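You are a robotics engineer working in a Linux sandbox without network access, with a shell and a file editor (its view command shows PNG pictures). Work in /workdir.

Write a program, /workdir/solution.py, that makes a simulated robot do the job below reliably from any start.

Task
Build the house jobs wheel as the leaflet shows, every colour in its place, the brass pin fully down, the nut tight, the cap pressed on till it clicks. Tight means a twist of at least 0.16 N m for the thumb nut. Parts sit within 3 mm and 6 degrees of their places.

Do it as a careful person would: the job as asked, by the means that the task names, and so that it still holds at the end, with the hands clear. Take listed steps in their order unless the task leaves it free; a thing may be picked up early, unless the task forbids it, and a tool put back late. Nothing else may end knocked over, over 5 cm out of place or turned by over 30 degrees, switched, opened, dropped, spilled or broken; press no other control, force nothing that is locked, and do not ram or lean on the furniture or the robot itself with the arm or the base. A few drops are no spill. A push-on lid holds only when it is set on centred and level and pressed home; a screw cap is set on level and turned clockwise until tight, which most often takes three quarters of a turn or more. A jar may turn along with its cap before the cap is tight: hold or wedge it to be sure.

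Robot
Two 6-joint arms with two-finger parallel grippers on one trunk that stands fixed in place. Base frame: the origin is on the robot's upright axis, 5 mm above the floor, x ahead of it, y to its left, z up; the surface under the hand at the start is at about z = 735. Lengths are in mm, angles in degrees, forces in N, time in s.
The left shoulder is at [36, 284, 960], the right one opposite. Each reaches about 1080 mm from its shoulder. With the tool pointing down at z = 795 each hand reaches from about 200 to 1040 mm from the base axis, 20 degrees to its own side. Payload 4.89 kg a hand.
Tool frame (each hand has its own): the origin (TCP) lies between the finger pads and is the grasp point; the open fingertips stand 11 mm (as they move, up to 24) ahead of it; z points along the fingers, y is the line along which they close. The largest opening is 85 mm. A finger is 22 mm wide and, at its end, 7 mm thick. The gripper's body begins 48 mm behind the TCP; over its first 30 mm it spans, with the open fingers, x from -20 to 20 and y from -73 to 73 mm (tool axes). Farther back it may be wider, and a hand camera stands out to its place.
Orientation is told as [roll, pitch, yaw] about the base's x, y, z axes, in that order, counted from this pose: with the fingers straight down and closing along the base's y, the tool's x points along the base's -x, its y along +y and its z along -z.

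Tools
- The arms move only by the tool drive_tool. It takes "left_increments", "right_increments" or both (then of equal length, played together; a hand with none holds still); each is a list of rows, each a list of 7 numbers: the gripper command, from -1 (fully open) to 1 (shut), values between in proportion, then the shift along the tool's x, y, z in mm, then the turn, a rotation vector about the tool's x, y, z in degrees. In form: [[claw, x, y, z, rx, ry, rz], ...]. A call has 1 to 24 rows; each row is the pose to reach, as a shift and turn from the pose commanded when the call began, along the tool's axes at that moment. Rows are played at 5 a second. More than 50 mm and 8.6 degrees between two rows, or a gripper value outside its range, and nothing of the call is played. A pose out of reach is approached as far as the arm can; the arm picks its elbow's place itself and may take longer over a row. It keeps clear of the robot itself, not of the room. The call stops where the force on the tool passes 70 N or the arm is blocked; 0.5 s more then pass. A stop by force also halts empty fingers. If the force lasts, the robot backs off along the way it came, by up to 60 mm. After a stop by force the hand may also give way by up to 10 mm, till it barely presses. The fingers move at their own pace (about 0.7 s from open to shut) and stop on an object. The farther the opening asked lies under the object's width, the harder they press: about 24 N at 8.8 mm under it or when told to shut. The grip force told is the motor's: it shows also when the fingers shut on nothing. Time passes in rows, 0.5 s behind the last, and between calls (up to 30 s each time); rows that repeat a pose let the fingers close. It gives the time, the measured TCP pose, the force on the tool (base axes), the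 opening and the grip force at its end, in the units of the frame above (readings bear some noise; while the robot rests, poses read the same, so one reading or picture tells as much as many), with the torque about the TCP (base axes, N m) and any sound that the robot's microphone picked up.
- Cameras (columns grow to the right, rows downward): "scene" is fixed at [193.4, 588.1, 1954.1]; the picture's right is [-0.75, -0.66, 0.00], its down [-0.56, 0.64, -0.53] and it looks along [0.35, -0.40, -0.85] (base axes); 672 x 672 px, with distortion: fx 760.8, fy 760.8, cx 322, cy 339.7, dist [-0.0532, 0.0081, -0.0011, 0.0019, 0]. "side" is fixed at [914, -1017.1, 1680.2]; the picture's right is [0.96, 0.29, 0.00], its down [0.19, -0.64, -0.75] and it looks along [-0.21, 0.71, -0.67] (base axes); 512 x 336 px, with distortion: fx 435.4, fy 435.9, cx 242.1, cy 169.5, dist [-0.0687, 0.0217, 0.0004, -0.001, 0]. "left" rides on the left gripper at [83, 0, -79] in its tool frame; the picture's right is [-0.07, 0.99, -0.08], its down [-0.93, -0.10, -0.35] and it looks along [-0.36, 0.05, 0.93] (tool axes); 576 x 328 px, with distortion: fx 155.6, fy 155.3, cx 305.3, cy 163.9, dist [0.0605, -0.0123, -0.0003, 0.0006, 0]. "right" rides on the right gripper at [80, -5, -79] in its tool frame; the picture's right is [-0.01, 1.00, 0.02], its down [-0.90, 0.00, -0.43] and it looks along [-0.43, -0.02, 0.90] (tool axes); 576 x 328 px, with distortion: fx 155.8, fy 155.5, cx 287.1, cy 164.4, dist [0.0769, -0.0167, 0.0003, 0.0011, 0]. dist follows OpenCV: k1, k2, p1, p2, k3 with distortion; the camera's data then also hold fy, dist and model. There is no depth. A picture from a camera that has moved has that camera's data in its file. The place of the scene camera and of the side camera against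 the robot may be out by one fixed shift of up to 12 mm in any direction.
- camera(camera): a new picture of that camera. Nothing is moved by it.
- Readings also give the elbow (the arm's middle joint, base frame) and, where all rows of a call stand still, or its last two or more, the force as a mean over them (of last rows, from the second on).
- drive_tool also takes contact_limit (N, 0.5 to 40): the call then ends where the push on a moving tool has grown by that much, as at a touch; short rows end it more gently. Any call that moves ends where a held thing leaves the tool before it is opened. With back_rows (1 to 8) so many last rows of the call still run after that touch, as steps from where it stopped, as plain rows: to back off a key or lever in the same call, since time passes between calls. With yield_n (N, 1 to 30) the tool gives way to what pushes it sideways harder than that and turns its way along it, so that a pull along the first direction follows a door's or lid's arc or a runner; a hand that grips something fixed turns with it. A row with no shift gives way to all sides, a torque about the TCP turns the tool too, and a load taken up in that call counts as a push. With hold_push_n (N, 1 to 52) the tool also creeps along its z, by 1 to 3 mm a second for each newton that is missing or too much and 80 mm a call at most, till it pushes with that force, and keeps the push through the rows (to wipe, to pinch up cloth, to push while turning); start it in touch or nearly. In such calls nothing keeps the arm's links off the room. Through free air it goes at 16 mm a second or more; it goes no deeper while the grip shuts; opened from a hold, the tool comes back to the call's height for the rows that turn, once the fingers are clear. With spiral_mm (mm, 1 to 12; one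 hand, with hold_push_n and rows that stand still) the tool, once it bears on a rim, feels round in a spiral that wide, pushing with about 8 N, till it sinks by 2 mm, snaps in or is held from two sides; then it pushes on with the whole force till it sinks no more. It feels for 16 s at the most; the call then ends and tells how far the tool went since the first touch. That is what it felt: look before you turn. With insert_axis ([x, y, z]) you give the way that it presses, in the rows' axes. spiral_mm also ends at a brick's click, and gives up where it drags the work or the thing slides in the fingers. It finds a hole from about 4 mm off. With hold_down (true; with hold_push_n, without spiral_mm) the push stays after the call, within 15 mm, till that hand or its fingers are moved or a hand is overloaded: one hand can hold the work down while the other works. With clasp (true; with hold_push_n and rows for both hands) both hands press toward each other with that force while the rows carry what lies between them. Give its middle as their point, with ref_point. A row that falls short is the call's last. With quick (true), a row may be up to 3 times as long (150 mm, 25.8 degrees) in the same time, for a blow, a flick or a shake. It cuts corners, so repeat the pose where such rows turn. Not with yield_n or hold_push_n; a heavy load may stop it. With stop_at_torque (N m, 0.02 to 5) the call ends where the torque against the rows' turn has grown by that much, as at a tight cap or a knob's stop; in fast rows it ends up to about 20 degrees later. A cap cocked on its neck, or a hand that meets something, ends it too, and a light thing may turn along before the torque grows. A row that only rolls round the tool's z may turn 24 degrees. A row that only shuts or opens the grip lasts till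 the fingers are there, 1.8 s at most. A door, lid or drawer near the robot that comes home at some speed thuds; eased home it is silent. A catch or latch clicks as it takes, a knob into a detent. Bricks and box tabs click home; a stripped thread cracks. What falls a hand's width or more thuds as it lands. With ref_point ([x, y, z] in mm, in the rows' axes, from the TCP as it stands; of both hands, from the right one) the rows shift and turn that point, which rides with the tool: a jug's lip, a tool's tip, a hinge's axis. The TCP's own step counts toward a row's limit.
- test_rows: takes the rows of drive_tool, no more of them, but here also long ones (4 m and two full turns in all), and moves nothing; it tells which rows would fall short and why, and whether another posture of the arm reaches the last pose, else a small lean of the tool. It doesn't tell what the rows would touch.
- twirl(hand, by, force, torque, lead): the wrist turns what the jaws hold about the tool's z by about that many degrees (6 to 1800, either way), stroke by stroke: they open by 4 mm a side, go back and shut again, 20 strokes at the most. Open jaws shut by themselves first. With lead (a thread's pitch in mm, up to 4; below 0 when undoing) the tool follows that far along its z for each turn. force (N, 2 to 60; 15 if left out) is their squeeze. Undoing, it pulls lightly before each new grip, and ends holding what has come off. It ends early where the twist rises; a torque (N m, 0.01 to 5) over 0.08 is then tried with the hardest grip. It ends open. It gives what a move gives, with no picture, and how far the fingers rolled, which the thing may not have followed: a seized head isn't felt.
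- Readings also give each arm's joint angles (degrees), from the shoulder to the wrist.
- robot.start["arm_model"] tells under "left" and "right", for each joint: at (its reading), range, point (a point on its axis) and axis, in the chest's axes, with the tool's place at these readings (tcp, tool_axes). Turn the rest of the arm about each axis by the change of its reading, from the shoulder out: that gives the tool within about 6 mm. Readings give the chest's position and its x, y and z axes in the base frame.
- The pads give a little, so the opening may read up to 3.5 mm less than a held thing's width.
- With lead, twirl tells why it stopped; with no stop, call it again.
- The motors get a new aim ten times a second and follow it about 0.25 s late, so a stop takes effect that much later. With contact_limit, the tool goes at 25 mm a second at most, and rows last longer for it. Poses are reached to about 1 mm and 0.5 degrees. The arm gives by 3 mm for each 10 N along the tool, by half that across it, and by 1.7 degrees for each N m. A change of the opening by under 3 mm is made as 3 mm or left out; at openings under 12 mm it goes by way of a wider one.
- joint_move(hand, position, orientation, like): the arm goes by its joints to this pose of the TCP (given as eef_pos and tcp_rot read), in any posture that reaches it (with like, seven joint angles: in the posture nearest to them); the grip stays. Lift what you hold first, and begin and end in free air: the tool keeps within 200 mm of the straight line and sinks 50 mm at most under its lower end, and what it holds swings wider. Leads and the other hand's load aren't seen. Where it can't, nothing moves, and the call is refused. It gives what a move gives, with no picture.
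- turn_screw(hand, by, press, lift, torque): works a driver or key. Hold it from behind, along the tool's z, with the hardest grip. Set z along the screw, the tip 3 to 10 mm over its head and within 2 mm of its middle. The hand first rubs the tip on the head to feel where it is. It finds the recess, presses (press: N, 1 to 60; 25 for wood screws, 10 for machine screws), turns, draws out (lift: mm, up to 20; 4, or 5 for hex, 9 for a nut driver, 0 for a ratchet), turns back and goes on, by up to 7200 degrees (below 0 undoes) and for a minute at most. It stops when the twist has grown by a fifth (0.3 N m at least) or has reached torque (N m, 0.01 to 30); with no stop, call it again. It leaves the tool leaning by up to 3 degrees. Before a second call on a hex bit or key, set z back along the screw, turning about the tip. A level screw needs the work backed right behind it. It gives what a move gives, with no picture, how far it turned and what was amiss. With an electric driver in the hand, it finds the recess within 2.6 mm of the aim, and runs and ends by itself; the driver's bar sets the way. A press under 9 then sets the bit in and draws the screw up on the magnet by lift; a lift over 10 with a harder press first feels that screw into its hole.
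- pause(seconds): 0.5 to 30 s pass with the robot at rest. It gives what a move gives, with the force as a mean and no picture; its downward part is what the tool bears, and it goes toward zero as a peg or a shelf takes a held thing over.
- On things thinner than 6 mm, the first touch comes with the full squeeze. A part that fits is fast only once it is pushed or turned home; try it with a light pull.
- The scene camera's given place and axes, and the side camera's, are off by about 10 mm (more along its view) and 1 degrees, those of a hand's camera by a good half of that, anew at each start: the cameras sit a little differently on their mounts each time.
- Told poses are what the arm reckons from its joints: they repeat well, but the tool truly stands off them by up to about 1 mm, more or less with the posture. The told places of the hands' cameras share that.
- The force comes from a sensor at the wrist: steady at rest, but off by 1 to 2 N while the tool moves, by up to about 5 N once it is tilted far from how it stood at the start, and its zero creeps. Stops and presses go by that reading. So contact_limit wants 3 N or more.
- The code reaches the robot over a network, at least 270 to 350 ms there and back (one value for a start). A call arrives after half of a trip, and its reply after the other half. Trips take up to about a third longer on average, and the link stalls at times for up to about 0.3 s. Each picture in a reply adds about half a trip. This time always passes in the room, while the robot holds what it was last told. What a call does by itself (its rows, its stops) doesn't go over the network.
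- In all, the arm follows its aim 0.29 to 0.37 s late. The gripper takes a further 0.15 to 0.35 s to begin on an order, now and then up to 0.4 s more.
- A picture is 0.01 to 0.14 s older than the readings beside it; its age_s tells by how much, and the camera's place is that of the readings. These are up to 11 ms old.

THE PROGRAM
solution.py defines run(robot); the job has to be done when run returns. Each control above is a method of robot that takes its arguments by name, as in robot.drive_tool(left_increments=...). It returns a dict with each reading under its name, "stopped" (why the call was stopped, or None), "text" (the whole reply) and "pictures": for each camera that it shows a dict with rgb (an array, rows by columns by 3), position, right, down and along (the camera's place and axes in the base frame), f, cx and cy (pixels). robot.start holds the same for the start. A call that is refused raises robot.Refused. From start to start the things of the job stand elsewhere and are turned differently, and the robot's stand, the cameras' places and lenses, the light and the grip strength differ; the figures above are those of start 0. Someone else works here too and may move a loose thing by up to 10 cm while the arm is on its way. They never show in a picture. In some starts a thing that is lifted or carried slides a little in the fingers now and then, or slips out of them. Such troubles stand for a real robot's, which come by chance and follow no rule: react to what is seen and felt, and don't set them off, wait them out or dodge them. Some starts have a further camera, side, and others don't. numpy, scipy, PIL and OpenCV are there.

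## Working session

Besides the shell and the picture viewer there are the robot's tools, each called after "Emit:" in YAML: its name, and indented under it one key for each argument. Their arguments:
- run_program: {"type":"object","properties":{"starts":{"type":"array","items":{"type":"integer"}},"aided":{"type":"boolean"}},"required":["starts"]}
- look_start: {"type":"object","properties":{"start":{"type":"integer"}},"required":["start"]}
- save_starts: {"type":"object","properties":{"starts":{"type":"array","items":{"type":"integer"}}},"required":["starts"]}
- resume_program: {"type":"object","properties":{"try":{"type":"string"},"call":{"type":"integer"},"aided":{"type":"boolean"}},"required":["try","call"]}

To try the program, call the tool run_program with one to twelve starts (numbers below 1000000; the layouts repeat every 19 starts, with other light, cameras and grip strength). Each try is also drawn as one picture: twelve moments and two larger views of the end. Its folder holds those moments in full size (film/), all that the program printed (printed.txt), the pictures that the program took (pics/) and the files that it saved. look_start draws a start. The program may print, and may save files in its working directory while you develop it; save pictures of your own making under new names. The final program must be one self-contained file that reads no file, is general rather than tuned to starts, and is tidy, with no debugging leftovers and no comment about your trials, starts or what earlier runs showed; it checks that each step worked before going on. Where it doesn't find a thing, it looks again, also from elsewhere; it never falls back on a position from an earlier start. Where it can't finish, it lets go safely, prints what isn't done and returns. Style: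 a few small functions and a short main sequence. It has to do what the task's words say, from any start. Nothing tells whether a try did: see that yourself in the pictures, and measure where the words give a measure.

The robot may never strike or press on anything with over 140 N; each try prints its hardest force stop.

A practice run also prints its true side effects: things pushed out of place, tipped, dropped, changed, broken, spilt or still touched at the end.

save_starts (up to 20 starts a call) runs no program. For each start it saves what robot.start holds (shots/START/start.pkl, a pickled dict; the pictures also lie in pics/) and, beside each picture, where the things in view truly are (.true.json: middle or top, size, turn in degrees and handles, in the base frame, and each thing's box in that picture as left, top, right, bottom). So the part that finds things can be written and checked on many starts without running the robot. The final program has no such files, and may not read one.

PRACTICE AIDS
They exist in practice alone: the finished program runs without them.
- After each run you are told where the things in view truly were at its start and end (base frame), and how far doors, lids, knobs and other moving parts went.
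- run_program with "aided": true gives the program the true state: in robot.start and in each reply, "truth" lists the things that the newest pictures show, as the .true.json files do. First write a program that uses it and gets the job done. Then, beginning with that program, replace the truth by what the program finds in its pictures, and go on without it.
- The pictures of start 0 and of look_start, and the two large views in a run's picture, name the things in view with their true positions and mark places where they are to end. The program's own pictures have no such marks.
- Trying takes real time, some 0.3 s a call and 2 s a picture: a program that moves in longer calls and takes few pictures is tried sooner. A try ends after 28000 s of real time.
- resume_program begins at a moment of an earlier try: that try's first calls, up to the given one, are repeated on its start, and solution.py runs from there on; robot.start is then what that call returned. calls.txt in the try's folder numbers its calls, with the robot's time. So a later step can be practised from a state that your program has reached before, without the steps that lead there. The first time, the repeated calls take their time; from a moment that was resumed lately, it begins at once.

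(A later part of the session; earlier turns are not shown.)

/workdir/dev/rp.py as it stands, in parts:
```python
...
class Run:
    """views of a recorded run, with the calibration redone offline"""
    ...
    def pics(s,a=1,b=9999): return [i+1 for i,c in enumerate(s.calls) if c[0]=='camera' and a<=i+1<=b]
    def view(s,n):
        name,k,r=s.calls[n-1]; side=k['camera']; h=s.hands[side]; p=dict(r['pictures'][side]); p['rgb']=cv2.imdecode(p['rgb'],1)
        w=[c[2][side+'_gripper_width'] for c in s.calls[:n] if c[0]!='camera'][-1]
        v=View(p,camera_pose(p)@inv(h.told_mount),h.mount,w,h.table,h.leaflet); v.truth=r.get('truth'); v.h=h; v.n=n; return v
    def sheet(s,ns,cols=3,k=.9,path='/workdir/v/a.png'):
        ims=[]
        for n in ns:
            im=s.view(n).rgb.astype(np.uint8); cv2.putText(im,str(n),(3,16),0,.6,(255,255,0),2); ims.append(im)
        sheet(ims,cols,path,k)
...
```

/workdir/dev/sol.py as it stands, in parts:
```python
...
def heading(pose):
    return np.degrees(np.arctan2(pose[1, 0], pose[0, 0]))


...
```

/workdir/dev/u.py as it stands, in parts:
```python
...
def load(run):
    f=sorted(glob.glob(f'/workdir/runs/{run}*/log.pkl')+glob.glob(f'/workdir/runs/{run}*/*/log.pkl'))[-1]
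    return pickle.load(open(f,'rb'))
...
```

```bash
cd /workdir/dev; sed -n 720,1100p sol.py; cat mk.sh tail.py
```

```text
        barred = [(bench.hand.board @ seat)[:3, 3] for other, seat in bench.built.items() if 'plate' not in other]
        barred += [spot for spot in tried if np.sum(norm(tried - spot, axis=1) < 5) > 2 and not shift]
        for _ in range(6):
            score, guess, _ = max((best_match(hand, hand.views, part, [690, 270 * hand.sign, 0], (440, 490), levels, barred)
                                   for hand in bench.hands), key=lambda match: match[0])
            for _ in range(2 if score > .25 else 0):
                views, spot = look_over(bench, guess[:3, 3], part.width * bench.hand.scale + SLACK), guess[:3, 3]
                near, guess, shape = best_match(bench.hand, views, part, spot, 180, levels, barred)
                pose, share = locate(views, shape, guess, bench.hand.table) if near > .3 else (guess, 0)
                log('seek', name, score, spot, near, pose[:3, 3], share, [s is shape for s in part.shapes].index(True))
                if share < .6:
                    barred.append(spot)
                    break
                if norm(pose[:2, 3] - spot[:2]) < 30:
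                    tried.append(pose[:3, 3])
                    return shape, pose, views
    raise Trouble(f'the {name} was not found')


def see_board(hand, yaw, load=None):
    """Looks at the board with the hand at this yaw, past the points of its load, and notes where the board now is."""
    for height in (TRAVEL - 10, TRAVEL + 30, TRAVEL + 80):
        back = np.clip(175 * hand.scale - (height + 85) * np.tan(hand.rear), 80, 155)
        hand.go(hand.safe(frame(hand.board[:3, 3], yaw) @ frame([80 - back, 0, height])))
        view = hand.look()
        if load is not None:
            view.hide(apply(view.hand, load))
        board, share = refine([view], BOARD, hand.board)
        log('board', share, difference(hand.board, board)[[X, Y, YAW]])
        if share > .8:
            hand.board = board
            return view
        score, wood = search([view], WOOD, grid(hand.board[:3, 3], 320, WOOD.step), hand.scale)
        if score > .1:
            wood = max((wood @ turn for turn in turns(90)), key=lambda pose: pose[:3, X] @ hand.board[:3, X])
            hand.board = refine([view], BOARD, wood, doubt=2)[0]
    raise Trouble('the board was lost from sight')


def sits(bench, name, seat):
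    """Whether the part that was just let go is seen on its seat and, if it is a large one, all the way down."""
    hand, shape = bench.hand, PARTS[name].shapes[0]
    hand.follow([raised(hand.aim, 55)])
    views = [hand.look(), see_board(hand, heading(hand.aim))]
    pose, share = align(views[1], shape, hand.board @ seat)
    if shape.step > 2:
        pose, share = refine(views, shape, pose, [Z, ROLL] if 'plate' in name else [Z], 0)
    error, rim = inv(hand.board @ seat) @ pose, shell(shape, 0)[0]
    log('sits', share, difference(frame(), error)[[X, Y, YAW]], apply(error, rim)[:, Z].max(), apply(error, rim)[:, Z].min())
    check('part', hand.board @ seat)
    return share > .45 and norm(error[:2, 3]) < 3 and abs(apply(error, rim)[:, Z]).max() < 3.5


# ---------------------------------------------------------------- handling

def grasp(part, shape, hold, pitch, scale):
    """The hand's pose, in a part's frame, that takes it with the lowest fingertip corner at the shape's height."""
    off_centre = np.clip(pitch / 2, -7, 7)
    height = shape.low * scale + (11 - abs(off_centre)) * abs(np.sin(np.radians(pitch)))
    return hold @ scaling(1 / scale) @ frame(height * UP, 0, pitch) @ frame([-off_centre, 0, tip(part.width * scale)])


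def plan(bench, hand, part, shape, pose, things, seats):
    """The grasp to take a part with, and the one of the seats to put it on, that leave the hand the most room."""
    opening, ground = part.width * hand.scale + SLACK, min(pose[Z, 3], hand.table + 45)
    things = np.r_[things, bench.assembly(pose[Z, 3] + shape.low)]
    built = bench.assembly((hand.board @ seats[0])[Z, 3] + part.shapes[0].low + 1)
    pitches = (0, *range(-35, 36, 10)) if shape is part.shapes[0] else range(-60, 61, 5)
    grasps = [(grasp(part, shape, hold, pitch, hand.scale), norm(hold[:2, 3]) / 4) for hold in shape.holds for pitch in pitches]
    options = [(hand.cost(pose @ grip, opening, things, ground) + extra, grip) for grip, extra in grasps]
    least, choice, floor = np.inf, None, hand.table + 23 * (beside(frame(), seats[0][:3, 3]) < 0)
    for cost, grip in sorted(options, key=lambda option: option[0]):
        for seat in seats if cost < least else []:
            total = cost + hand.cost(hand.board @ seat @ inv(shape.upright) @ grip, opening, built, floor)
            if total < least:
                least, choice = total, (grip, seat)
    log('plan', least, min(o[0] for o in options), choice and (heading(pose @ choice[0]), np.degrees(np.arcsin(-unit(choice[0][:3, X])[Z])), heading(choice[1])))
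    return choice


def pick(hand, part, shape, pose, views, grip, bumps):
    """Looks at the part once more from close by and takes it: its pose in the hand's frame."""
    hand.go(raised(pose @ grip, 58 - shape.low))
    close = hand.look()
    in_sight = close.sees(apply(pose, shape.outline[:, 0, :3])).mean() > .3
    pose, share = locate([*views, close] if in_sight else views, shape, pose, hand.table)
    if share < .5:
        raise Trouble('the part has moved')
    check('part', pose @ shape.upright)
    hand.follow([raised(pose @ grip, 46 - shape.low)])
    hand.slide(pose @ grip, 4)
    if hand.pose[Z, 3] > (pose @ grip)[Z, 3] + 2.5:
        bumps.extend(apply(hand.pose, [[0, side * (hand.width / 2 + 4), 5 - tip(hand.width)] for side in (1, -1)]))
        raise Trouble('the fingers met something')
    hand.grip(0)
    held = inv(hand.pose) @ pose
    held[Y, 3] = inv(grip)[Y, 3]
    return held


def holds(hand, part):
    return abs(hand.width + 1 - part.width * hand.scale) < 3


def check_grip(hand, part):
    if not holds(hand, part):
        raise Trouble('the part is not in the hand')


def pass_over(bench, part, shape, held, seat):
    """Passes a plate that lay face down to the other hand, which takes it from its face: that hand's grasp."""
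    giver, taker = sorted(bench.hands, key=lambda hand: hand is not bench.hand)
    flipped = held @ nudge([part.height, 180], [Z, ROLL])
    fingers = np.r_[oblong(-11, 11, giver.width / 2 + 4, -tip(giver.width)), HEELS]
    meeting = [max(470, giver.board[X, 3] - 220), 0, giver.table + 190]
    offers = [frame(meeting, -60 * giver.sign, -75) @ turn for turn in turns(180)]
    for offer in sorted(offers, key=lambda pose: -(pose @ flipped)[Z, Z].round(1)):
        choice = plan(bench, taker, part, shape, offer @ flipped, apply(offer, fingers), [seat])
        if choice:
            giver.go(offer)
            taker.opening = 85
            taker.go(offer @ flipped @ choice[0] @ frame(60 * UP))
            taker.slide(offer @ flipped @ choice[0], 4, 8)
            taker.grip(0)
            bench.hand, idle = (taker, giver) if holds(taker, part) else (giver, taker)
            log('passed', giver.width, taker.width, giver.reply['left_ft_force'], taker.reply['left_ft_force'], taker.reply['left_joint angles'], taker.reply['right_joint angles'])
            idle.grip(85)
            idle.follow([idle.aim @ frame(60 * UP)])
            idle.park()
            bench.hand.follow([frame(bench.hand.aim[:3, 3])])
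            if idle is giver:
                return choice[0]
    raise Trouble('the plate could not be turned over')


def sink(hand, height, pace, force, short=2.5):
    """Lowers the held part to a height, feeling for the way in where it catches, and tells whether it got there."""
    hand.lower(height, pace)
    if hand.pose[Z, 3] > height + short:
        hand.push(force, 10)
    if hand.pose[Z, 3] > height + short:
        hand.push(max(10, force), 2, spiral_mm=3)
    log('sink', hand.pose[Z, 3] - height)
    return hand.pose[Z, 3] < height + short + 1


def wheel_play(bench, view):
    """How the wheel stands shifted and turned on the board."""
    board = bench.hand.board
    for name, seat in bench.built.items():
        if seat[Z, 3] + PARTS[name].height > 20 and name != 'wheel':
            view.hide(apply(board @ seat, shell(PARTS[name].shapes[0], 3).reshape(-1, 3)))
    wheel, share = align(view, PARTS['wheel'].shapes[0], board @ SEATS['wheel'])
    log('wheel', share, difference(board @ SEATS['wheel'], wheel)[[X, Y, YAW]])
    return inv(board) @ wheel @ inv(SEATS['wheel']) if share > .6 else frame()


def put(bench, name, shape, held, seat):
    """Carries the part to the board and slips it on to its seat."""
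    hand, part = bench.hand, PARTS[name]
    seat, above = raised(seat, shape.rest) @ inv(shape.upright), (part.depth - shape.rest) * hand.scale
    force, short = float(np.clip(part.force, 8, 18)), 8 if above > 15 and not part.force else 2.5
    for _ in range(2):
        check_grip(hand, part)
        view = see_board(hand, heading(hand.board @ seat @ inv(held)), apply(held, shell(shape, 3).reshape(-1, 3)))
        play = wheel_play(bench, view) if name == 'pin' or 'peg' in name else frame()
        hand.go(raised(hand.board @ play @ seat @ inv(held), above + 13))
        view = hand.look()
        check_grip(hand, part)
        if name != 'cap':  # the white cap doesn't show against the wheel
            held = in_hand(view, shape, held)
        check('held', hand.pose @ held @ shape.upright)
        goal = hand.board @ play @ seat @ inv(held)
        hand.follow([raised(goal, above + 7)])
        if sink(hand, goal[Z, 3] + max(above - 8, 1), 2, force):
            if abs(heading(play)) > 1:
                hand.slide(frame(apply(hand.board @ frame(yaw=-heading(play)), (play @ seat)[:3, 3])
                                 - (hand.board @ play @ seat)[:3, 3]) @ hand.aim, 1.5, 8)
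            if hand.pose[Z, 3] < goal[Z, 3] + .5 or sink(hand, goal[Z, 3] - 1, 3.5 if above > 15 else 2, force, short):
                log('home', hand.pose[:3, 3] - goal[:3, 3])
                return hand.grip(hand.width + SLACK)
    raise Trouble(f'the {name} would not go on')


def press(bench, name, seat):
    """Presses a part home with the shut fingertips, and tells whether it is down and, if it is the cap, has clicked."""
    hand, part = bench.use_over(seat), PARTS[name]
    top = apply(hand.board @ seat, part.height * UP)
    things = bench.assembly(top[Z] - 3)
    pose = min((frame(top + (tip(0) - 1.2) * UP, heading(hand.aim) + yaw) for yaw in range(0, 360, 30)),
               key=lambda option: hand.cost(option, 0, things, hand.table))
    hand.go(raised(pose, 60))
    hand.grip(0)
    hand.follow([raised(pose, part.shapes[-1].rest + 8)])
    hand.lower(pose[Z, 3] - 5, 2)
    if hand.reply['stopped']:
        hand.push(part.force, 12)
    if hand.pose[Z, 3] > pose[Z, 3] + 1:
        hand.push(52, 12)
    proud = hand.pose[Z, 3] - pose[Z, 3]
    log('pressed', proud, hand.clicked)
    hand.follow([raised(pose, 30)])
    return abs(proud) < 2.5 and (name != 'cap' or any(each.clicked for each in bench.hands))


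def tighten(bench, name, seat):
    """Runs the nut down the post, stroke by stroke, and tells whether it came tight."""
    hand, part = bench.use_over(seat), PARTS[name]
    width, lead = part.width * hand.scale, 1.25 * hand.scale
    hand.opening, yaw = width + SLACK, 161 - hand.posture(frame(hand.board[:3, 3]))[1]
    see_board(hand, yaw - 30)
    pose = frame(apply(hand.board @ seat, (part.shapes[0].rest + 3.5) * UP) + tip(width) * UP, yaw)
    hand.go(raised(pose, 25))
    hand.slide(pose, 4)
    for _ in range(12):
        hand.grip(0)
        if not holds(hand, part):
            break
        for _ in range(2):
            stroke = [hand.aim @ frame(-lead * turn / 360 * UP, -turn) for turn in np.arange(1, 15) * 11.5]
            if not hand.drive(stroke, stop_at_torque=.25):
                break
        twist = abs(hand.reply[f'{hand.side}_torque'][Z])
        hand.grip(width + SLACK)
        if twist > .22:
            log('tight', hand.pose[Z, 3] - pose[Z, 3], twist)
            return True
        hand.follow([frame(hand.aim[:3, 3], yaw)])
    hand.grip(width + SLACK)
    return False


def square_wheel(bench):
    """Pinches a peg at its very place, which turns the wheel to the middle of the play that the pin leaves it."""
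    hand, peg, lead = bench.use_over(frame()), PARTS['red peg'], 0
    opening, things = peg.width * hand.scale + SLACK, bench.assembly(hand.table + 35)
    for pinches in range(4):
        hand.opening = opening
        play = heading(wheel_play(bench, see_board(hand, 0)))
        if abs(play) < .8 + .2 * pinches:
            break
        lead -= play * (pinches > 0)
        poses = [hand.board @ frame(yaw=quarter + lead) @ PEG_SEAT @ grasp(peg, peg.shapes[0], hold, 0, hand.scale)
                 for quarter in QUARTERS for hold in turns(180)]
        pose = min(poses, key=lambda option: hand.cost(option, opening, things, hand.table))
        hand.go(raised(pose, 35))
        hand.slide(pose, 4)
        hand.grip(0)
        hand.grip(opening)


def set_down(bench, pose):
    """If the fingers are still shut, puts what they hold on the table and opens them."""
    hand = bench.hand
    if hand.opening == 0:
        try:
            hand.grip(0)
            if hand.width > 4:
                hand.go(raised(pose, 20))
                hand.lower(pose[Z, 3], 3)
        finally:
            hand.grip(hand.width + SLACK)
            bench.left.views, bench.right.views = [], []


def carry(bench, name, seat, found, bumps):
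    """Takes a part to its seat. If no grasp serves for that, lays it down handier and tells that it isn't there yet."""
    hand, part, (shape, pose, views) = bench.hand, PARTS[name], found
    things = clutter(views, shape, pose, hand.table)
    things = np.vstack([things[beside(hand.board, things) > 3], *bumps])
    choice = direct = plan(bench, hand, part, shape, pose, things, [seat @ turn for turn in part.turns])
    spare = frame([*bench.homes.setdefault(name, pose[:2, 3]), hand.table], heading(pose)) @ scaling(hand.scale)
    if not direct and len(part.shapes) > 1:
        beds = [inv(hand.board) @ frame([*bench.homes[f'{colour} plate'], hand.table], yaw) @ scaling(hand.scale)
                for colour in PLATES for yaw in (150, 180, 210)]
        choice = plan(bench, hand, part, shape, pose, things, [bed @ part.shapes[1].upright for bed in beds])
    if not choice:
        raise Trouble(f'the {name} lies out of reach')
    grip, seat = choice
    try:
        held = pick(hand, part, shape, pose, views, grip, bumps)
        for view in bench.left.views + bench.right.views:
            view.hide(apply(pose, shell(shape, 0).reshape(-1, 3)))
        if 'plate' in name and not labelled(views, pose):
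            grip = pass_over(bench, part, shape, held, seat)
            held = inv(grip)
        if direct:
            put(bench, name, shape, held, seat)
    finally:
        set_down(bench, (spare if direct else hand.board @ seat @ inv(shape.upright)) @ grip)
    return bool(direct)


def fit_part(bench, name, seat):
    """Finds a part, puts it on its seat in the board's frame and makes sure that it sits there."""
    finish, bumps, tried = tighten if name == 'nut' else press if PARTS[name].force else sits, [], []
    for _ in range(10):
        log('=====', name)
        found = find_part(bench, name, tried)
        try:
            placed = carry(bench, name, seat, found, bumps)
        except Trouble as trouble:
            log('TROUBLE', trouble)
            continue
        if placed and finish(bench, name, seat):
            bench.built[name] = seat
            return
        bench.hand.views = []
    raise Trouble(f'the {name} could not be fitted')


def steps(plates, pegs):
    """The parts in the leaflet's order, each with its seat in the board's frame."""
    return {**{f'{colour} plate': turn @ frame(MID) for colour, turn in zip(plates, turns(90))}, **SEATS,
            **{f'{colour} peg': turn @ PEG_SEAT for colour, turn in zip(pegs, turns(90))}}


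def run(robot):
    bench = Bench(robot)
    try:
        hand = bench.use(bench.right)
        plates, pegs = read_leaflet(hand, find_board(hand))
        survey(hand)
        bench.left.leaflet = hand.leaflet
        find_board(bench.use(bench.left))
        for name, seat in steps(plates, pegs).items():
            fit_part(bench, name, seat)
        square_wheel(bench)
    except (Trouble, robot.Refused) as trouble:
        print(f'Not done: {", ".join(name for name in PARTS if name not in bench.built)} ({trouble}).')
        bench.hand.grip(min(85, bench.hand.width + SLACK))
    bench.hand.park()


def log(*words):
    pass


def check(*words):
    pass
cd /workdir/dev && cat sol.py tail.py > ../solution.py && echo "$1" >> ../solution.py && python -c "import ast;ast.parse(open('../solution.py').read())" && (python -m pyflakes sol.py 2>/dev/null; true)


# ======== debugging wrapper
import pickle as _pickle, time as _time, traceback as _tb
np.set_printoptions(precision=2, suppress=True, linewidth=200)
_run, _S = run, dict(truth=[], name='', clock=0, n=0)
_LOG = []
_NAME = {'teal plate': 'dishes plate', 'black plate': 'bins plate', 'orange plate': 'hob plate', 'purple plate': 'alarms plate', 'spacer': 'spacer', 'wheel': 'rota wheel', 'pin': 'stop pin', 'washer': 'washer', 'nut': 'thumb nut', 'cap': 'end cap'}
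def _fmt(w):
    if isinstance(w, (float, np.floating)): return '%.2f' % w
    if isinstance(w, tuple): return '(' + ' '.join(map(_fmt, w)) + ')'
    return str(w)
def log(*words):
    if words[0] == '=====': _S['name'] = words[1]
    _LOG.append('%4d %5.0f ' % (_S['n'], _S['clock']) + ' '.join(map(_fmt, words)))
def check(what, pose):
    c = apply(pose, dict(cap=15, peg=34).get(_S["name"].split()[-1], PARTS[_S["name"]].height) / 2 * UP + [-10.3 * ('plate' in _S['name']), 0, 0])
    T = [t for t in _S['truth'] if t['name'] == _NAME.get(_S['name'], 'room peg')]
    if T:
        t = min(T, key=lambda t: norm(t['centre'] - c)); log('  truth-' + what, t['centre'] - c, t['centre'], 'yaw', t['yaw'], 'tilt', t['tilt'])
class _Robot:
    def __init__(s, robot):
        s.r, s.start, s.Refused, s.calls = robot, robot.start, robot.Refused, []
    def __getattr__(s, name):
        def call(**k):
            side = 'left' if 'left_increments' in k or k.get('hand') == 'left' else 'right'
            r = getattr(s.r, name)(**k); _S['n'] += 1
            keep = dict(r)
            if name == 'camera':
                _S['truth'] = r.get('truth') or []
                keep['pictures'] = {c: {**p, 'rgb': cv2.imencode('.png', p['rgb'])[1]} for c, p in r['pictures'].items()}
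            else:
                _S['clock'] = r['clock']
                ex = [l for l in r['text'].split('\n') if not l.startswith(('left', 'right', 'chest', 'clock')) or 'out of reach' in l]
                if ex or 'hold_push_n' in k:
                    log('    >', side[0], *[f'{a[:6]}={b}' for a, b in k.items() if 'incr' not in a and 'axis' not in a], r[side + '_eef_pos'], 'F', r[side + '_ft_force'], 'Tz', r[side + '_torque'][2], 'w', r[side + '_gripper_width'], ' | '.join(x.split(';')[0] for x in ex).replace("the force on the tool changed by as much as was asked", 'CONTACT').replace(f' ({side} hand)', '').replace(f'the {side} tool went since the first touch', 'went')[:150])
            s.calls.append((name, k, keep)); return r
        return call
def run(robot):
    t0 = _time.time(); w = _Robot(robot)
    try: _run(w)
    except Exception: print(_tb.format_exc()[-900:])
    _pickle.dump((robot.start, w.calls), open('calls.pkl', 'wb')); open('log.txt', 'w').write('\n'.join(_LOG) + '\n')
    print('real', round(_time.time() - t0), 'clock', _S['clock'], 'troubles', sum('TROUBLE' in l for l in _LOG), 'drops', sum('left the tool' in l and '>' in l for l in _LOG), 'spirals', sum('spiral' in l for l in _LOG), 'snap', sum('snap' in l for l in _LOG))
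```

```bash
cd /workdir; awk '/===== green peg/{f=1} f' runs/021_start59/log.txt | tail -50; cat dev/rp.py; cat dev/lie_test.py
```

```text
 501  1036 ===== green peg
 505  1043 locate 0.00 1.00 0.11 0.46 1.00
 505  1043 seek green peg 0.68 [414.   -98.   742.54] 0.74 [415.28 -97.06 742.01] 1.00 0
 505  1043 plan 56.03 0.23 (20.00 -35.00 17.43)
 507  1046 locate 0.00 0.00 0.19 0.77 0.00
 507  1046 SETUP the part has moved
 507  1046 ===== green peg
 511  1054 locate 0.00 0.25 -10.06 0.90 1.00
 511  1054 seek green peg 0.68 [414.   -98.   742.54] 0.59 [468.12 -72.24 742.01] 0.25 0
 515  1061 locate 0.00 0.25 -10.06 1.59 1.00
 515  1061 seek green peg 0.47 [ 424.   -108.    742.54] 0.58 [465.75 -69.14 742.01] 0.25 0
 519  1068 locate 0.00 0.21 -9.90 1.00 0.92
 519  1068 seek green peg 0.32 [ 410.   -112.    742.01] 0.59 [467.81 -72.97 742.01] 0.21 0
 523  1075 locate 0.00 0.29 -9.78 1.04 1.00
 523  1075 seek green peg 0.30 [428.   -92.   742.01] 0.58 [465.86 -68.08 742.01] 0.29 0
 527  1082 locate 0.00 0.33 -9.90 1.63 1.00
 527  1082 seek green peg 0.29 [412.   -82.   742.01] 0.56 [466.8  -71.05 742.01] 0.33 0
 560  1140 locate 0.00 0.29 -10.86 1.80 1.00
 560  1140 seek green peg 0.61 [470.   -72.   742.54] 0.52 [469.48 -67.2  742.54] 0.29 0
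 564  1151 locate 0.00 0.21 1.54 1.24 0.21
 564  1151 seek green peg 0.56 [468.   -56.   742.54] 0.34 [463.38 -59.28 742.54] 0.21 1
 568  1162 locate 0.00 0.17 -3.97 14.47 0.17
 568  1162 seek green peg 0.35 [484.   -66.   742.01] 0.31 [480.18 -61.47 742.54] 0.17 1
 572  1172 seek green peg 0.28 [468.   -86.   742.54] 0.21 [482.   -80.   742.54] 0 1
 605  1239 locate 0.00 0.12 -10.78 1.51 1.00
 605  1239 seek green peg 0.71 [466.   -66.   742.54] 0.49 [470.63 -70.99 742.01] 0.12 0
 609  1251 locate 0.00 0.17 0.69 1.44 0.21
 609  1251 seek green peg 0.44 [480.   -72.   742.54] 0.32 [481.85 -71.15 742.01] 0.17 1
 613  1262 locate 0.00 0.21 -3.42 1.96 0.25
 613  1262 seek green peg 0.28 [464.   -52.   742.54] 0.32 [477.2  -56.55 742.01] 0.21 1
 617  1273 locate 0.00 0.21 -1.20 0.04 0.21
 617  1273 seek green peg 0.26 [468.   -80.   742.54] 0.30 [475.78 -56.   742.01] 0.21 1
import sys,pickle,importlib.util,numpy as np,cv2,glob,time,re
np.set_printoptions(precision=2,suppress=True,linewidth=170)
import sol
from sol import *
from u import sheet
class Run:
    """views of a recorded run, with the calibration redone offline"""
    def __init__(s,name):
        s.dir=glob.glob('/workdir/runs/'+name)[0]; s.start,s.calls=pickle.load(open(s.dir+'/calls.pkl','rb')); s.log=open(s.dir+'/log.txt').read().split('\n')
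        s.hands={d:Hand(s,d) for d in('left','right')}; num=lambda l:[float(x) for x in re.findall(r'-?\d+\.?\d*',l)]
        for l in s.log:
            if ' calibrated ' in l:
                x=num(l); h=s.hands[s.calls[int(x[0])-1][1]['camera']]
                if x[3]>.8: h.board=frame(x[4:7],x[7])@nudge([100*x[8]-100],[SCALE]); h.mount=h.told_mount@nudge(x[9:15]); h.table=x[6]-14*x[8]
            if ' leaflet 0' in l:
                x=num(l)[-6:]
                for h in s.hands.values(): h.leaflet=frame(x[:3],x[3])@nudge([x[4]/4.4-100],[SCALE])
    def pics(s,a=1,b=9999): return [i+1 for i,c in enumerate(s.calls) if c[0]=='camera' and a<=i+1<=b]
    def view(s,n):
        name,k,r=s.calls[n-1]; side=k['camera']; h=s.hands[side]; p=dict(r['pictures'][side]); p['rgb']=cv2.imdecode(p['rgb'],1)
        w=[c[2][side+'_gripper_width'] for c in s.calls[:n] if c[0]!='camera'][-1]
        v=View(p,camera_pose(p)@inv(h.told_mount),h.mount,w,h.table,h.leaflet); v.truth=r.get('truth'); v.h=h; v.n=n; return v
    def sheet(s,ns,cols=3,k=.9,path='/workdir/v/a.png'):
        ims=[]
        for n in ns:
            im=s.view(n).rgb.astype(np.uint8); cv2.putText(im,str(n),(3,16),0,.6,(255,255,0),2); ims.append(im)
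        sheet(ims,cols,path,k)
def show(v,seg,half=None,size=220,text=''):
    uv=v.project(seg); c=(uv.min((0,1))+uv.max((0,1)))/2; half=half or np.ptp(uv,axis=(0,1)).max()*.75+4
    s=size/2/half; g=(np.arange(size)-size/2)/s
    im=np.nan_to_num(v.pixels(np.stack(np.meshgrid(g,g),-1)+c)).clip(0,255).astype(np.uint8)
    for m,ok in zip((uv.mean(1)-c)*s+size/2,v.sees(seg.mean(1))): cv2.circle(im,tuple(np.round(m).astype(int).tolist()),1,(255,0,255) if ok else (0,120,255),-1)
    cv2.putText(im,text,(3,14),0,.42,(255,255,0),1); return im
def overlay(v,shape,pose,reach=2,text=''):
    im=v.rgb.copy(); im[v.clear==0]*=.6; im=im.astype(np.uint8)
    seg=silhouette(shape.outline,pose,v.eye); mid=v.project(seg).mean(1); seen=v.sees(seg.mean(1))
    for m in mid[seen]: cv2.circle(im,tuple(np.round(m).astype(int).tolist()),2,(255,0,0),-1)
    for m in v.edges(shape,pose,reach)[1]: cv2.circle(im,tuple(np.round(m).astype(int).tolist()),1,(0,255,0),-1)
    cv2.putText(im,text,(3,16),0,.6,(255,255,0),2); return im
def zoom(v,shape,pose,reach=2,text='',size=220,half=None):
    seg=silhouette(shape.outline,pose,v.eye); uv=v.project(seg); c=(uv.min((0,1))+uv.max((0,1)))/2; half=half or np.ptp(uv,axis=(0,1)).max()*.75+4
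    im=show(v,seg,half,size,text); s=size/2/half
    for m in (v.edges(shape,pose,reach)[1]-c)*s+size/2: cv2.circle(im,tuple(np.round(m).astype(int).tolist()),1,(0,255,0),-1)
    return im
def nums(l): return [float(a) for a in re.findall(r'-?\d+\.?\d*',l)]

# ======== test set-up: gently lay the pin and two pegs on their sides, pointing anywhere
_fit_part = fit_part
_rng = None
def _relay(bench, name, yaws):
    shape, pose, views = find_part(bench, name, [])
    hand, part = bench.hand, PARTS[name]
    things = clutter(views, shape, pose, hand.table)
    spots = [pose[:2, 3] + d for d in np.r_[[[0, 0]], circle(20)[:, :2], circle(40)[:, :2]]]
    spot = max(spots, key=lambda s: min(45, norm(things[:, :2] - s, axis=1).min(initial=99)))
    things = things[beside(hand.board, things) > 3]
    real = bench.assembly
    bench.assembly = lambda floor: np.r_[real(floor), things]
    choice = None
    for group in yaws:
        beds = [inv(hand.board) @ frame([*spot, hand.table], yaw) @ scaling(hand.scale) @ part.shapes[1].upright for yaw in group]
        sh = shape._replace(holds=turns(180))
        if shape is part.shapes[0]:
            pose = frame(pose[:3, 3], 20) @ scaling(hand.scale)
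        choice = plan(bench, hand, part, shape if shape is part.shapes[1] else sh, pose, things, beds)
        if choice: break
    del bench.assembly
    if choice:
        grip, seat = choice
        pick(hand, part, shape, pose, views, grip, [])
        set_down(bench, hand.board @ seat @ inv(shape.upright) @ grip)
        log('LAID', heading(hand.board @ seat @ inv(part.shapes[1].upright)))
def fit_part(bench, name, seat):
    global _rng
    _rng = _rng or np.random.default_rng(int(bench.hand.board[0, 3] * 100))
    if name in ('pin', 'blue peg', 'green peg'):
        log('=====', name)
        try:
            _relay(bench, name, [range(0, 360, 30)])
            _relay(bench, name, [[y] for y in _rng.uniform(0, 360, 6)])
        except Trouble as t: log('SETUP', t)
    _fit_part(bench, name, seat)
```

```bash
cd /workdir/dev; cat > t60.py <<'E'
from rp import *
r=Run('021_start59')
ns=r.pics(502,511); print(ns)
for n in ns:
    v=r.view(n); print(n,[(t['name'],t['centre'],t['size'],t['tilt']) for t in v.truth if 'peg' in t['name']], v.h.table, v.h.scale)
r.sheet(ns[:6],2,1.3)
E
OMP_NUM_THREADS=1 python t60.py
```

```text
[503, 505, 507, 509, 511]
503 [('room peg', [725.0, -19.0, 778.0], [19.0, 19.0, 33.0], 0), ('room peg', [415.0, -97.0, 759.0], [19.0, 19.0, 33.0], 0), ('room peg', [618.0, -39.0, 778.0], [19.0, 19.0, 33.0], 3), ('room peg', [661.0, 25.0, 778.0], [19.0, 19.0, 33.0], 0), ('peg holder', [529.0, -354.0, 751.0], [214.0, 43.0, 18.0], 0)] 742.0128 0.9748000000000001
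505 [('room peg', [725.0, -19.0, 778.0], [19.0, 19.0, 33.0], 0), ('room peg', [415.0, -97.0, 759.0], [19.0, 19.0, 33.0], 0), ('room peg', [618.0, -39.0, 778.0], [19.0, 19.0, 33.0], 3), ('room peg', [661.0, 25.0, 778.0], [19.0, 19.0, 33.0], 0), ('peg holder', [529.0, -354.0, 751.0], [214.0, 43.0, 18.0], 0)] 742.0128 0.9748000000000001
507 [('room peg', [725.0, -19.0, 778.0], [19.0, 19.0, 33.0], 0), ('room peg', [471.0, -68.0, 759.0], [19.0, 19.0, 33.0], 180), ('room peg', [618.0, -39.0, 778.0], [19.0, 19.0, 33.0], 3), ('room peg', [661.0, 25.0, 778.0], [19.0, 19.0, 33.0], 0), ('peg holder', [529.0, -354.0, 751.0], [214.0, 43.0, 18.0], 0)] 742.0128 0.9748000000000001
509 [('room peg', [725.0, -19.0, 778.0], [19.0, 19.0, 33.0], 0), ('room peg', [471.0, -68.0, 759.0], [19.0, 19.0, 33.0], 180), ('room peg', [618.0, -39.0, 778.0], [19.0, 19.0, 33.0], 3), ('room peg', [661.0, 25.0, 778.0], [19.0, 19.0, 33.0], 0), ('peg holder', [529.0, -354.0, 751.0], [214.0, 43.0, 18.0], 0)] 742.0128 0.9748000000000001
511 [('room peg', [725.0, -19.0, 778.0], [19.0, 19.0, 33.0], 0), ('room peg', [471.0, -68.0, 759.0], [19.0, 19.0, 33.0], 180), ('room peg', [618.0, -39.0, 778.0], [19.0, 19.0, 33.0], 3), ('room peg', [661.0, 25.0, 778.0], [19.0, 19.0, 33.0], 0), ('peg holder', [529.0, -354.0, 751.0], [214.0, 43.0, 18.0], 0)] 742.0128 0.9748000000000001
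```

View /workdir/v/a.png

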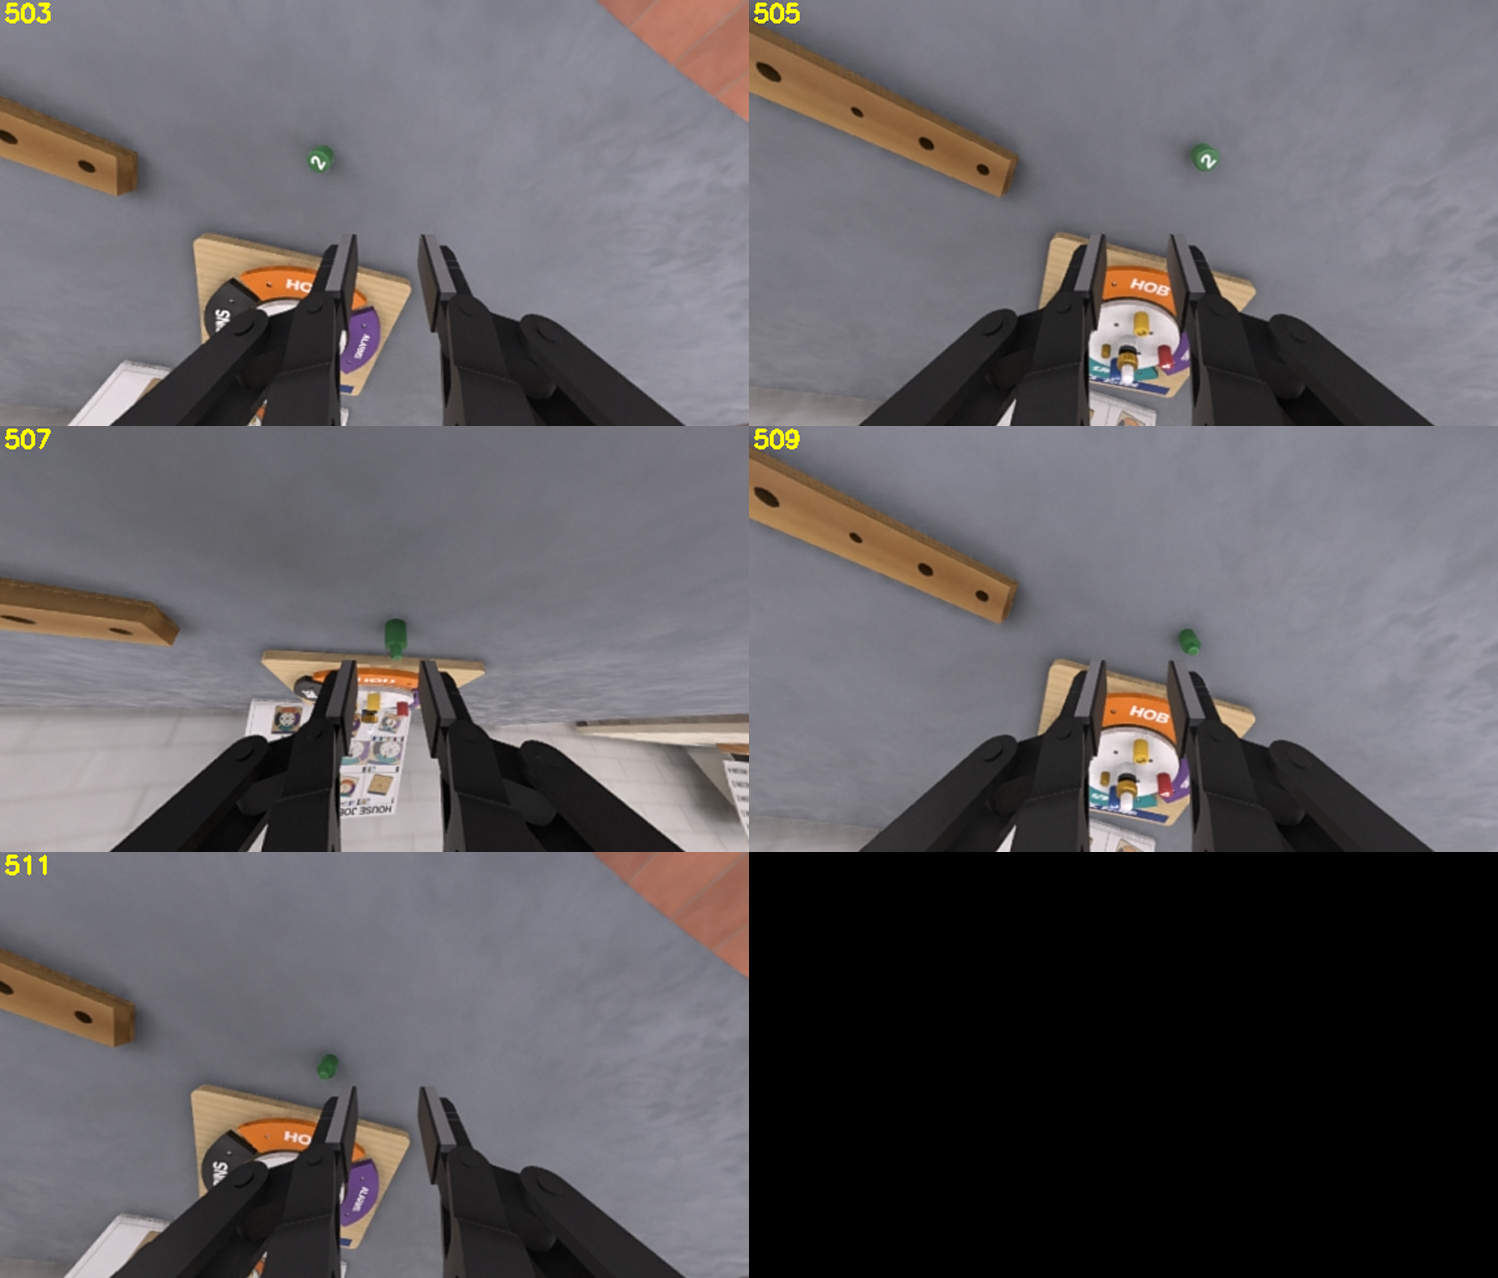

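```bash
cd /workdir/dev; cat > t61.py <<'E'
import pickle,glob,numpy as np,os
np.set_printoptions(precision=0,suppress=True)
nr=0
for d in sorted(glob.glob('/workdir/runs/0[12]*_start*')):
    if not os.path.exists(d+'/calls.pkl'): continue
    st,calls=pickle.load(open(d+'/calls.pkl','rb'))
    last={}; shut=[]; nr+=1
    for i,(nm,k,r) in enumerate(calls):
        if nm!='camera':
            for s in('left','right'):
                if f'{s}_increments' in k and k[f'{s}_increments'][-1][0]>.99: shut.append(i)
            continue
        T=r.get('truth') or []
        pegs=[t for t in T if t['name']=='room peg']
        for j,t in enumerate(T):
            key=t['name']
            if key=='room peg':
                if len(pegs)<4: continue
                key+=str([id(p) for p in pegs].index(id(t)))
            if key in last:
                i0,t0=last[key]; dd=np.subtract(t['centre'],t0['centre'])
                near=[s for s in shut if i0-3<=s<=i and min(np.linalg.norm(np.subtract(calls[s][2][h+'_eef_pos'],t0['centre'])) for h in('left','right'))<70]
                if np.linalg.norm(dd)>12 and not near: print(os.path.basename(d),i0+1,i+1,key,dd,'tilt',t0['tilt'],t['tilt'],'yaw',t0['yaw'],t['yaw'])
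            last[key]=(i,t)
print(nr)
E
OMP_NUM_THREADS=1 python t61.py
```

```text
010_start2 84 86 alarms plate [-38. -67.   0.] tilt 0 0 yaw -167.0 -168.0
011_start0 122 124 bins plate [80. 13.  0.] tilt 0 0 yaw 90.0 80.0
013_start15 66 68 alarms plate [-34.  78.   0.] tilt 0 0 yaw -166.0 -165.0
013_start5 68 73 alarms plate [34. 60.  0.] tilt 0 0 yaw 6.0 7.0
013_start7 86 88 alarms plate [ 2. 86.  0.] tilt 0 0 yaw -101.0 -99.0
015_start12 93 95 alarms plate [-7. 57.  0.] tilt 0 0 yaw -107.0 -107.0
015_start5 81 86 jobs wheel leaflet [  5. -13.   0.] tilt 0 0 yaw -91.0 -91.0
015_start9 457 459 room peg0 [ 18. -48.  -7.] tilt 0 88 yaw 25.0 21.0
016_start45 96 98 alarms plate [96. 22.  0.] tilt 0 0 yaw -101.0 -98.0
016_start48 74 76 alarms plate [-18.  98.   0.] tilt 0 0 yaw -95.0 -96.0
016_start72 336 338 room peg0 [-72. -42.  -7.] tilt 0 90 yaw -1.0 -59.0
017_start54 9 11 jobs board [ 9. 68.  0.] tilt 0 0 yaw -88.0 -90.0
018_start54 127 129 dishes plate [11. 90.  0.] tilt 180 180 yaw -60.0 -54.0
018_start56 9 11 jobs board [-46.  29.   0.] tilt 0 0 yaw -101.0 -100.0
019_start57 138 140 bins plate [-45.  49.   0.] tilt 0 0 yaw 90.0 88.0
019_start58 9 11 jobs board [-59.  30.   0.] tilt 0 0 yaw 79.0 80.0
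019_start65 401 403 room peg1 [ -3. -62.  -6.] tilt 0 90 yaw 23.0 -3.0
020_start60 139 141 bins plate [-17.  78.   0.] tilt 0 0 yaw 77.0 74.0
020_start62 76 81 jobs wheel leaflet [  5. -13.   0.] tilt 0 0 yaw -91.0 -91.0
021_start59 505 507 room peg1 [56. 29.  0.] tilt 0 180 yaw 173.0 61.0
021_start62 76 81 jobs wheel leaflet [  5. -13.   0.] tilt 0 0 yaw -91.0 -91.0
76
```

```bash
cd /workdir/dev; cat > t62.py <<'E'
import pickle,glob,numpy as np,os,sys
np.set_printoptions(precision=0,suppress=True)
for d in ['021_start62','019_start62']:
    st,calls=pickle.load(open('/workdir/runs/'+d+'/calls.pkl','rb'))
    last=None
    for i,(nm,k,r) in enumerate(calls):
        if nm=='camera':
            for t in r.get('truth') or []:
                if 'leaflet' in t['name']:
                    s=str((t['centre'],t['size'],t['yaw'],t['tilt']))
                    if s!=last: print(d,i+1,k,s)
                    last=s
E
OMP_NUM_THREADS=1 python t62.py | head -40
```

```text
021_start62 3 {'camera': 'right'} ([954.0, 51.0, 865.0], [420.0, 193.0, 265.0], -91.0, 0)
021_start62 81 {'camera': 'left'} ([959.0, 38.0, 865.0], [420.0, 193.0, 265.0], -91.0, 0)
019_start62 3 {'camera': 'right'} ([954.0, 51.0, 865.0], [420.0, 193.0, 265.0], -91.0, 0)
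```

```bash
cd /workdir/dev; cat > t63.py <<'E'
from rp import *
for d,a,b in [('021_start62',72,83),('015_start5',78,87),('019_start62',70,86)]:
    r=Run(d); print(d)
    for i in range(a,b):
        nm,k,rep=r.calls[i-1]
        if nm=='camera': print(i,k,[t['centre'] for t in rep['truth'] if 'leaflet' in t['name']])
        else:
            s='left' if 'left_increments' in k else 'right'
            print(i,s,len(k[s+'_increments']),rep[s+'_eef_pos'],rep[s+'_tcp_rot'],rep[s+'_ft_force'],rep[s+'_elbow'],rep['stopped'])
    print('\n'.join(l for l in r.log if l and a-8<=int(l.split()[0])<=b))
E
OMP_NUM_THREADS=1 python t63.py | cut -c1-200
```

```text
021_start62
72 {'camera': 'left'} [[954.0, 51.0, 865.0]]
73 left 11 [868.9, 273.9, 882.4] [0.0, 0.0, -30.2] [-0.5, 0.5, 0.3] [392.0, 408.0, 1225.1] None
74 {'camera': 'left'} [[954.0, 51.0, 865.0]]
75 left 19 [821.9, 311.9, 813.9] [-0.2, -25.0, 38.2] [0.6, -0.1, -0.1] [361.0, 396.9, 1260.0] None
76 {'camera': 'left'} [[954.0, 51.0, 865.0]]
77 left 2 [821.9, 311.9, 802.1] [-0.2, -25.1, 38.2] [0.7, 0.0, 0.4] [366.0, 396.2, 1254.0] None
78 left 12 [822.2, 312.0, 757.7] [-0.2, -25.0, 38.2] [1.0, -0.1, 0.0] [387.0, 395.1, 1229.9] None
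79 left 2 [822.2, 312.0, 758.0] [-0.2, -25.0, 38.5] [0.6, -0.2, 0.6] [387.0, 395.1, 1229.9] None
80 left 21 [638.3, 73.7, 877.6] [0.1, -0.1, -62.2] [-0.3, 0.4, 0.3] [269.1, 339.0, 1321.0] None
81 {'camera': 'left'} [[959.0, 38.0, 865.0]]
82 left 8 [734.0, 126.2, 793.8] [-0.2, -25.1, -62.5] [0.1, -0.3, 1.0] [341.1, 383.1, 1276.8] None
  74   146 locate 0.00 1.00 0.35 0.41 1.00
  74   146 seek purple plate 0.66 [882.   336.   732.09] 0.62 [879.45 336.09 732.09] 1.00 0
  74   146 plan 53.09 34.43 (38.40 -25.00 0.00)
  76   152 locate 0.00 0.97 0.12 1.05 0.98
  76   152   truth-part [ 0.27 -0.28  0.13] [881.0, 325.0, 737.0] yaw 6.00 tilt 0
  81   165 board 1.00 [0.17 0.14 0.01]
  83   168 in hand 1.00 [ 1.71 -0.85  1.1  -0.89 -0.56 -0.29]
  83   168   truth-held [-0.79  0.99 -0.09] [737.0, 66.0, 774.0] yaw -95.00 tilt 1
015_start5
78 left 10 [897.8, 275.7, 882.3] [0.1, 0.1, 0.1] [0.1, 0.4, 0.3] [414.0, 408.0, 1194.9] None
79 {'camera': 'left'} [[954.0, 51.0, 865.0]]
80 left 16 [822.9, 311.6, 814.2] [-0.1, -25.2, 38.4] [0.5, -0.6, -0.6] [361.0, 396.2, 1259.0] None
81 {'camera': 'left'} [[954.0, 51.0, 865.0]]
82 left 2 [823.2, 311.9, 802.5] [-0.2, -25.2, 38.4] [1.1, -0.5, 0.3] [367.0, 395.9, 1252.9] None
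83 left 12 [823.0, 311.8, 757.8] [-0.1, -25.2, 38.4] [0.4, -0.3, 0.3] [387.3, 395.0, 1230.0] None
84 left 2 [823.0, 311.8, 757.9] [-0.2, -25.2, 38.4] [0.4, -0.3, 0.1] [387.3, 395.0, 1230.0] None
85 left 21 [638.5, 73.4, 877.6] [0.1, 0.0, -62.4] [0.3, -0.5, -0.8] [269.1, 338.0, 1320.9] None
86 {'camera': 'left'} [[959.0, 38.0, 865.0]]
  79   150 locate 0.00 1.00 -0.20 0.82 1.00
  79   150 seek purple plate 0.65 [878.   336.   732.22] 0.62 [880.11 335.89 732.22] 1.00 0
  79   150 plan 52.95 34.28 (38.27 -25.00 0.00)
  81   155 locate 0.00 0.83 -0.40 0.48 0.83
  81   155   truth-part [-0.16  0.02 -0.  ] [881.0, 325.0, 737.0] yaw 6.00 tilt 0
  86   168 board 1.00 [-0.12 -0.2   0.03]
019_start62
70 {'camera': 'left'} []
71 left 14 [897.8, 394.6, 881.1] [0.2, 0.3, -0.5] [-0.8, 0.0, 0.2] [404.0, 457.9, 1206.8] None
72 {'camera': 'left'} [[954.0, 51.0, 865.0]]
73 left 10 [897.7, 275.0, 881.6] [0.1, 0.0, 0.0] [-1.0, 0.4, 0.3] [413.9, 408.0, 1195.0] None
74 {'camera': 'left'} [[954.0, 51.0, 865.0]]
75 left 12 [879.7, 336.2, 810.7] [-0.3, -0.1, 6.2] [-0.8, 0.1, 0.5] [409.1, 435.1, 1201.0] None
76 {'camera': 'left'} [[954.0, 51.0, 865.0]]
77 left 2 [879.6, 336.2, 798.3] [-0.3, -0.1, 6.2] [-0.6, -0.1, 0.7] [412.9, 435.1, 1197.1] None
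78 left 12 [879.3, 336.4, 754.3] [-0.3, -0.1, 6.2] [-0.6, 0.1, 0.7] [423.9, 435.9, 1177.9] None
79 left 2 [879.4, 336.1, 754.1] [0.0, 0.1, 6.5] [-0.8, 0.0, 0.8] [425.1, 434.9, 1177.1] None
80 left 22 [638.0, 73.9, 876.2] [-0.1, -0.2, -94.1] [-0.3, 0.5, 0.0] [270.2, 339.0, 1320.9] None
81 {'camera': 'left'} [[954.0, 51.0, 865.0]]
82 left 7 [746.9, 65.3, 789.3] [0.0, 0.2, -94.1] [-0.5, 0.1, 0.1] [369.1, 316.0, 1233.0] None
83 {'camera': 'left'} [[954.0, 51.0, 865.0]]
84 left 2 [745.5, 65.6, 783.6] [0.0, 0.2, -94.6] [-0.5, 0.3, -0.2] [370.0, 314.9, 1231.9] None
85 left 7 [745.5, 65.5, 770.3] [0.0, 0.2, -94.6] [-0.3, 0.4, 0.0] [374.0, 314.0, 1226.0] None
  74   137 locate 0.00 1.00 -0.29 0.39 1.00
  74   137 seek purple plate 0.66 [878.   336.   731.95] 0.63 [879.38 336.14 731.95] 1.00 0
  74   137 plan 2.89 0.34 (6.44 -0.00 0.00)
  76   142 locate 0.00 1.00 -0.23 0.14 1.00
  76   142   truth-part [ 0.29 -0.34  0.28] [881.0, 325.0, 737.0] yaw 6.00 tilt 0
  81   155 board 1.00 [0.22 0.03 0.04]
  83   158 in hand 0.98 [ 1.27 -0.36 -0.18 -0.04 -0.    0.1 ]
  83   158   truth-held [ 0.03 -0.35 -0.16] [737.0, 65.0, 772.0] yaw -94.00 tilt 0
  85   162 sink 0.14
  86   164 sink 0.94
  86   164 home [ 0.41 -0.13 -0.06]
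```

```bash
cd /workdir/dev; cat > t64.py <<'E'
from rp import *
import os
for d in sorted(glob.glob('/workdir/runs/019*_start*')+glob.glob('/workdir/runs/02*_start*')):
    r=Run(os.path.basename(d))
    T=[t for c in r.calls if c[0]=='camera' for t in (c[2].get('truth') or []) if 'leaflet' in t['name']]
    if not T: continue
    t=T[0]; h=r.hands['left']; L=h.leaflet
    f=np.array(t['centre'][:2])-t['size'][1]/2*np.array([np.cos(np.radians(t['yaw']+90)),np.sin(np.radians(t['yaw']+90))])
    print(os.path.basename(d),L[:2,3]-f,'yaw %.1f'%(heading(L)-t['yaw']-90),'w %.0f'%(440*norm(L[:3,0])-t['size'][0]),[l[10:] for l in r.log if ' leaflet 0' in l][:-1])
E
OMP_NUM_THREADS=1 python t64.py | cut -c1-200
```

```text
019_start55 [ 0.15 -1.92] yaw 0.3 w 3 []
019_start57 [-0.12 -0.44] yaw -0.5 w 2 []
019_start58 [0.24 0.83] yaw 0.2 w 3 []
019_start59 [ 0.11 -1.93] yaw 0.3 w 1 []
019_start60 [ 0.49 -0.92] yaw 0.4 w 3 []
019_start61 [ 0.28 -1.33] yaw 0.5 w 2 []
019_start62 [ 0.34 -5.85] yaw 0.5 w -8 []
019_start63 [-0.15 -0.6 ] yaw -0.2 w 2 []
019_start64 [ 0.24 -0.92] yaw 0.1 w 2 []
019_start65 [-1.36 -0.97] yaw -0.2 w 1 [' leaflet 0.34 [1032.45   15.2   745.57] -1.82 385.04 0.60']
019_start66 [-0.08 -2.73] yaw 0.6 w 3 []
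019_start67 [-1.49 -0.07] yaw 0.5 w 2 []
020_start57 [ 0.05 -0.18] yaw -0.4 w 3 []
020_start59 [ 0.22 -3.45] yaw 0.2 w -3 []
020_start60 [ 0.32 -0.87] yaw 0.4 w 3 []
020_start62 [ 0.34 -1.27] yaw 0.6 w 3 []
020_start65 [-1.23 -1.05] yaw -0.2 w 1 [' leaflet 0.35 [1032.49   14.95  745.5 ] -1.73 384.85 0.60']
020_start66 [-0.09 -1.65] yaw 0.8 w 2 []
021_start57 [ 0.15 -0.22] yaw -0.4 w 2 []
021_start59 [ 0.01 -3.18] yaw 0.2 w -3 []
021_start60 [ 0.4  -0.92] yaw 0.4 w 3 []
021_start62 [ 0.49 -1.19] yaw 0.6 w 3 []
021_start65 [-1.3  -1.13] yaw -0.2 w 1 [' leaflet 0.34 [1032.16   15.08  745.46] -1.90 384.63 0.60']
```

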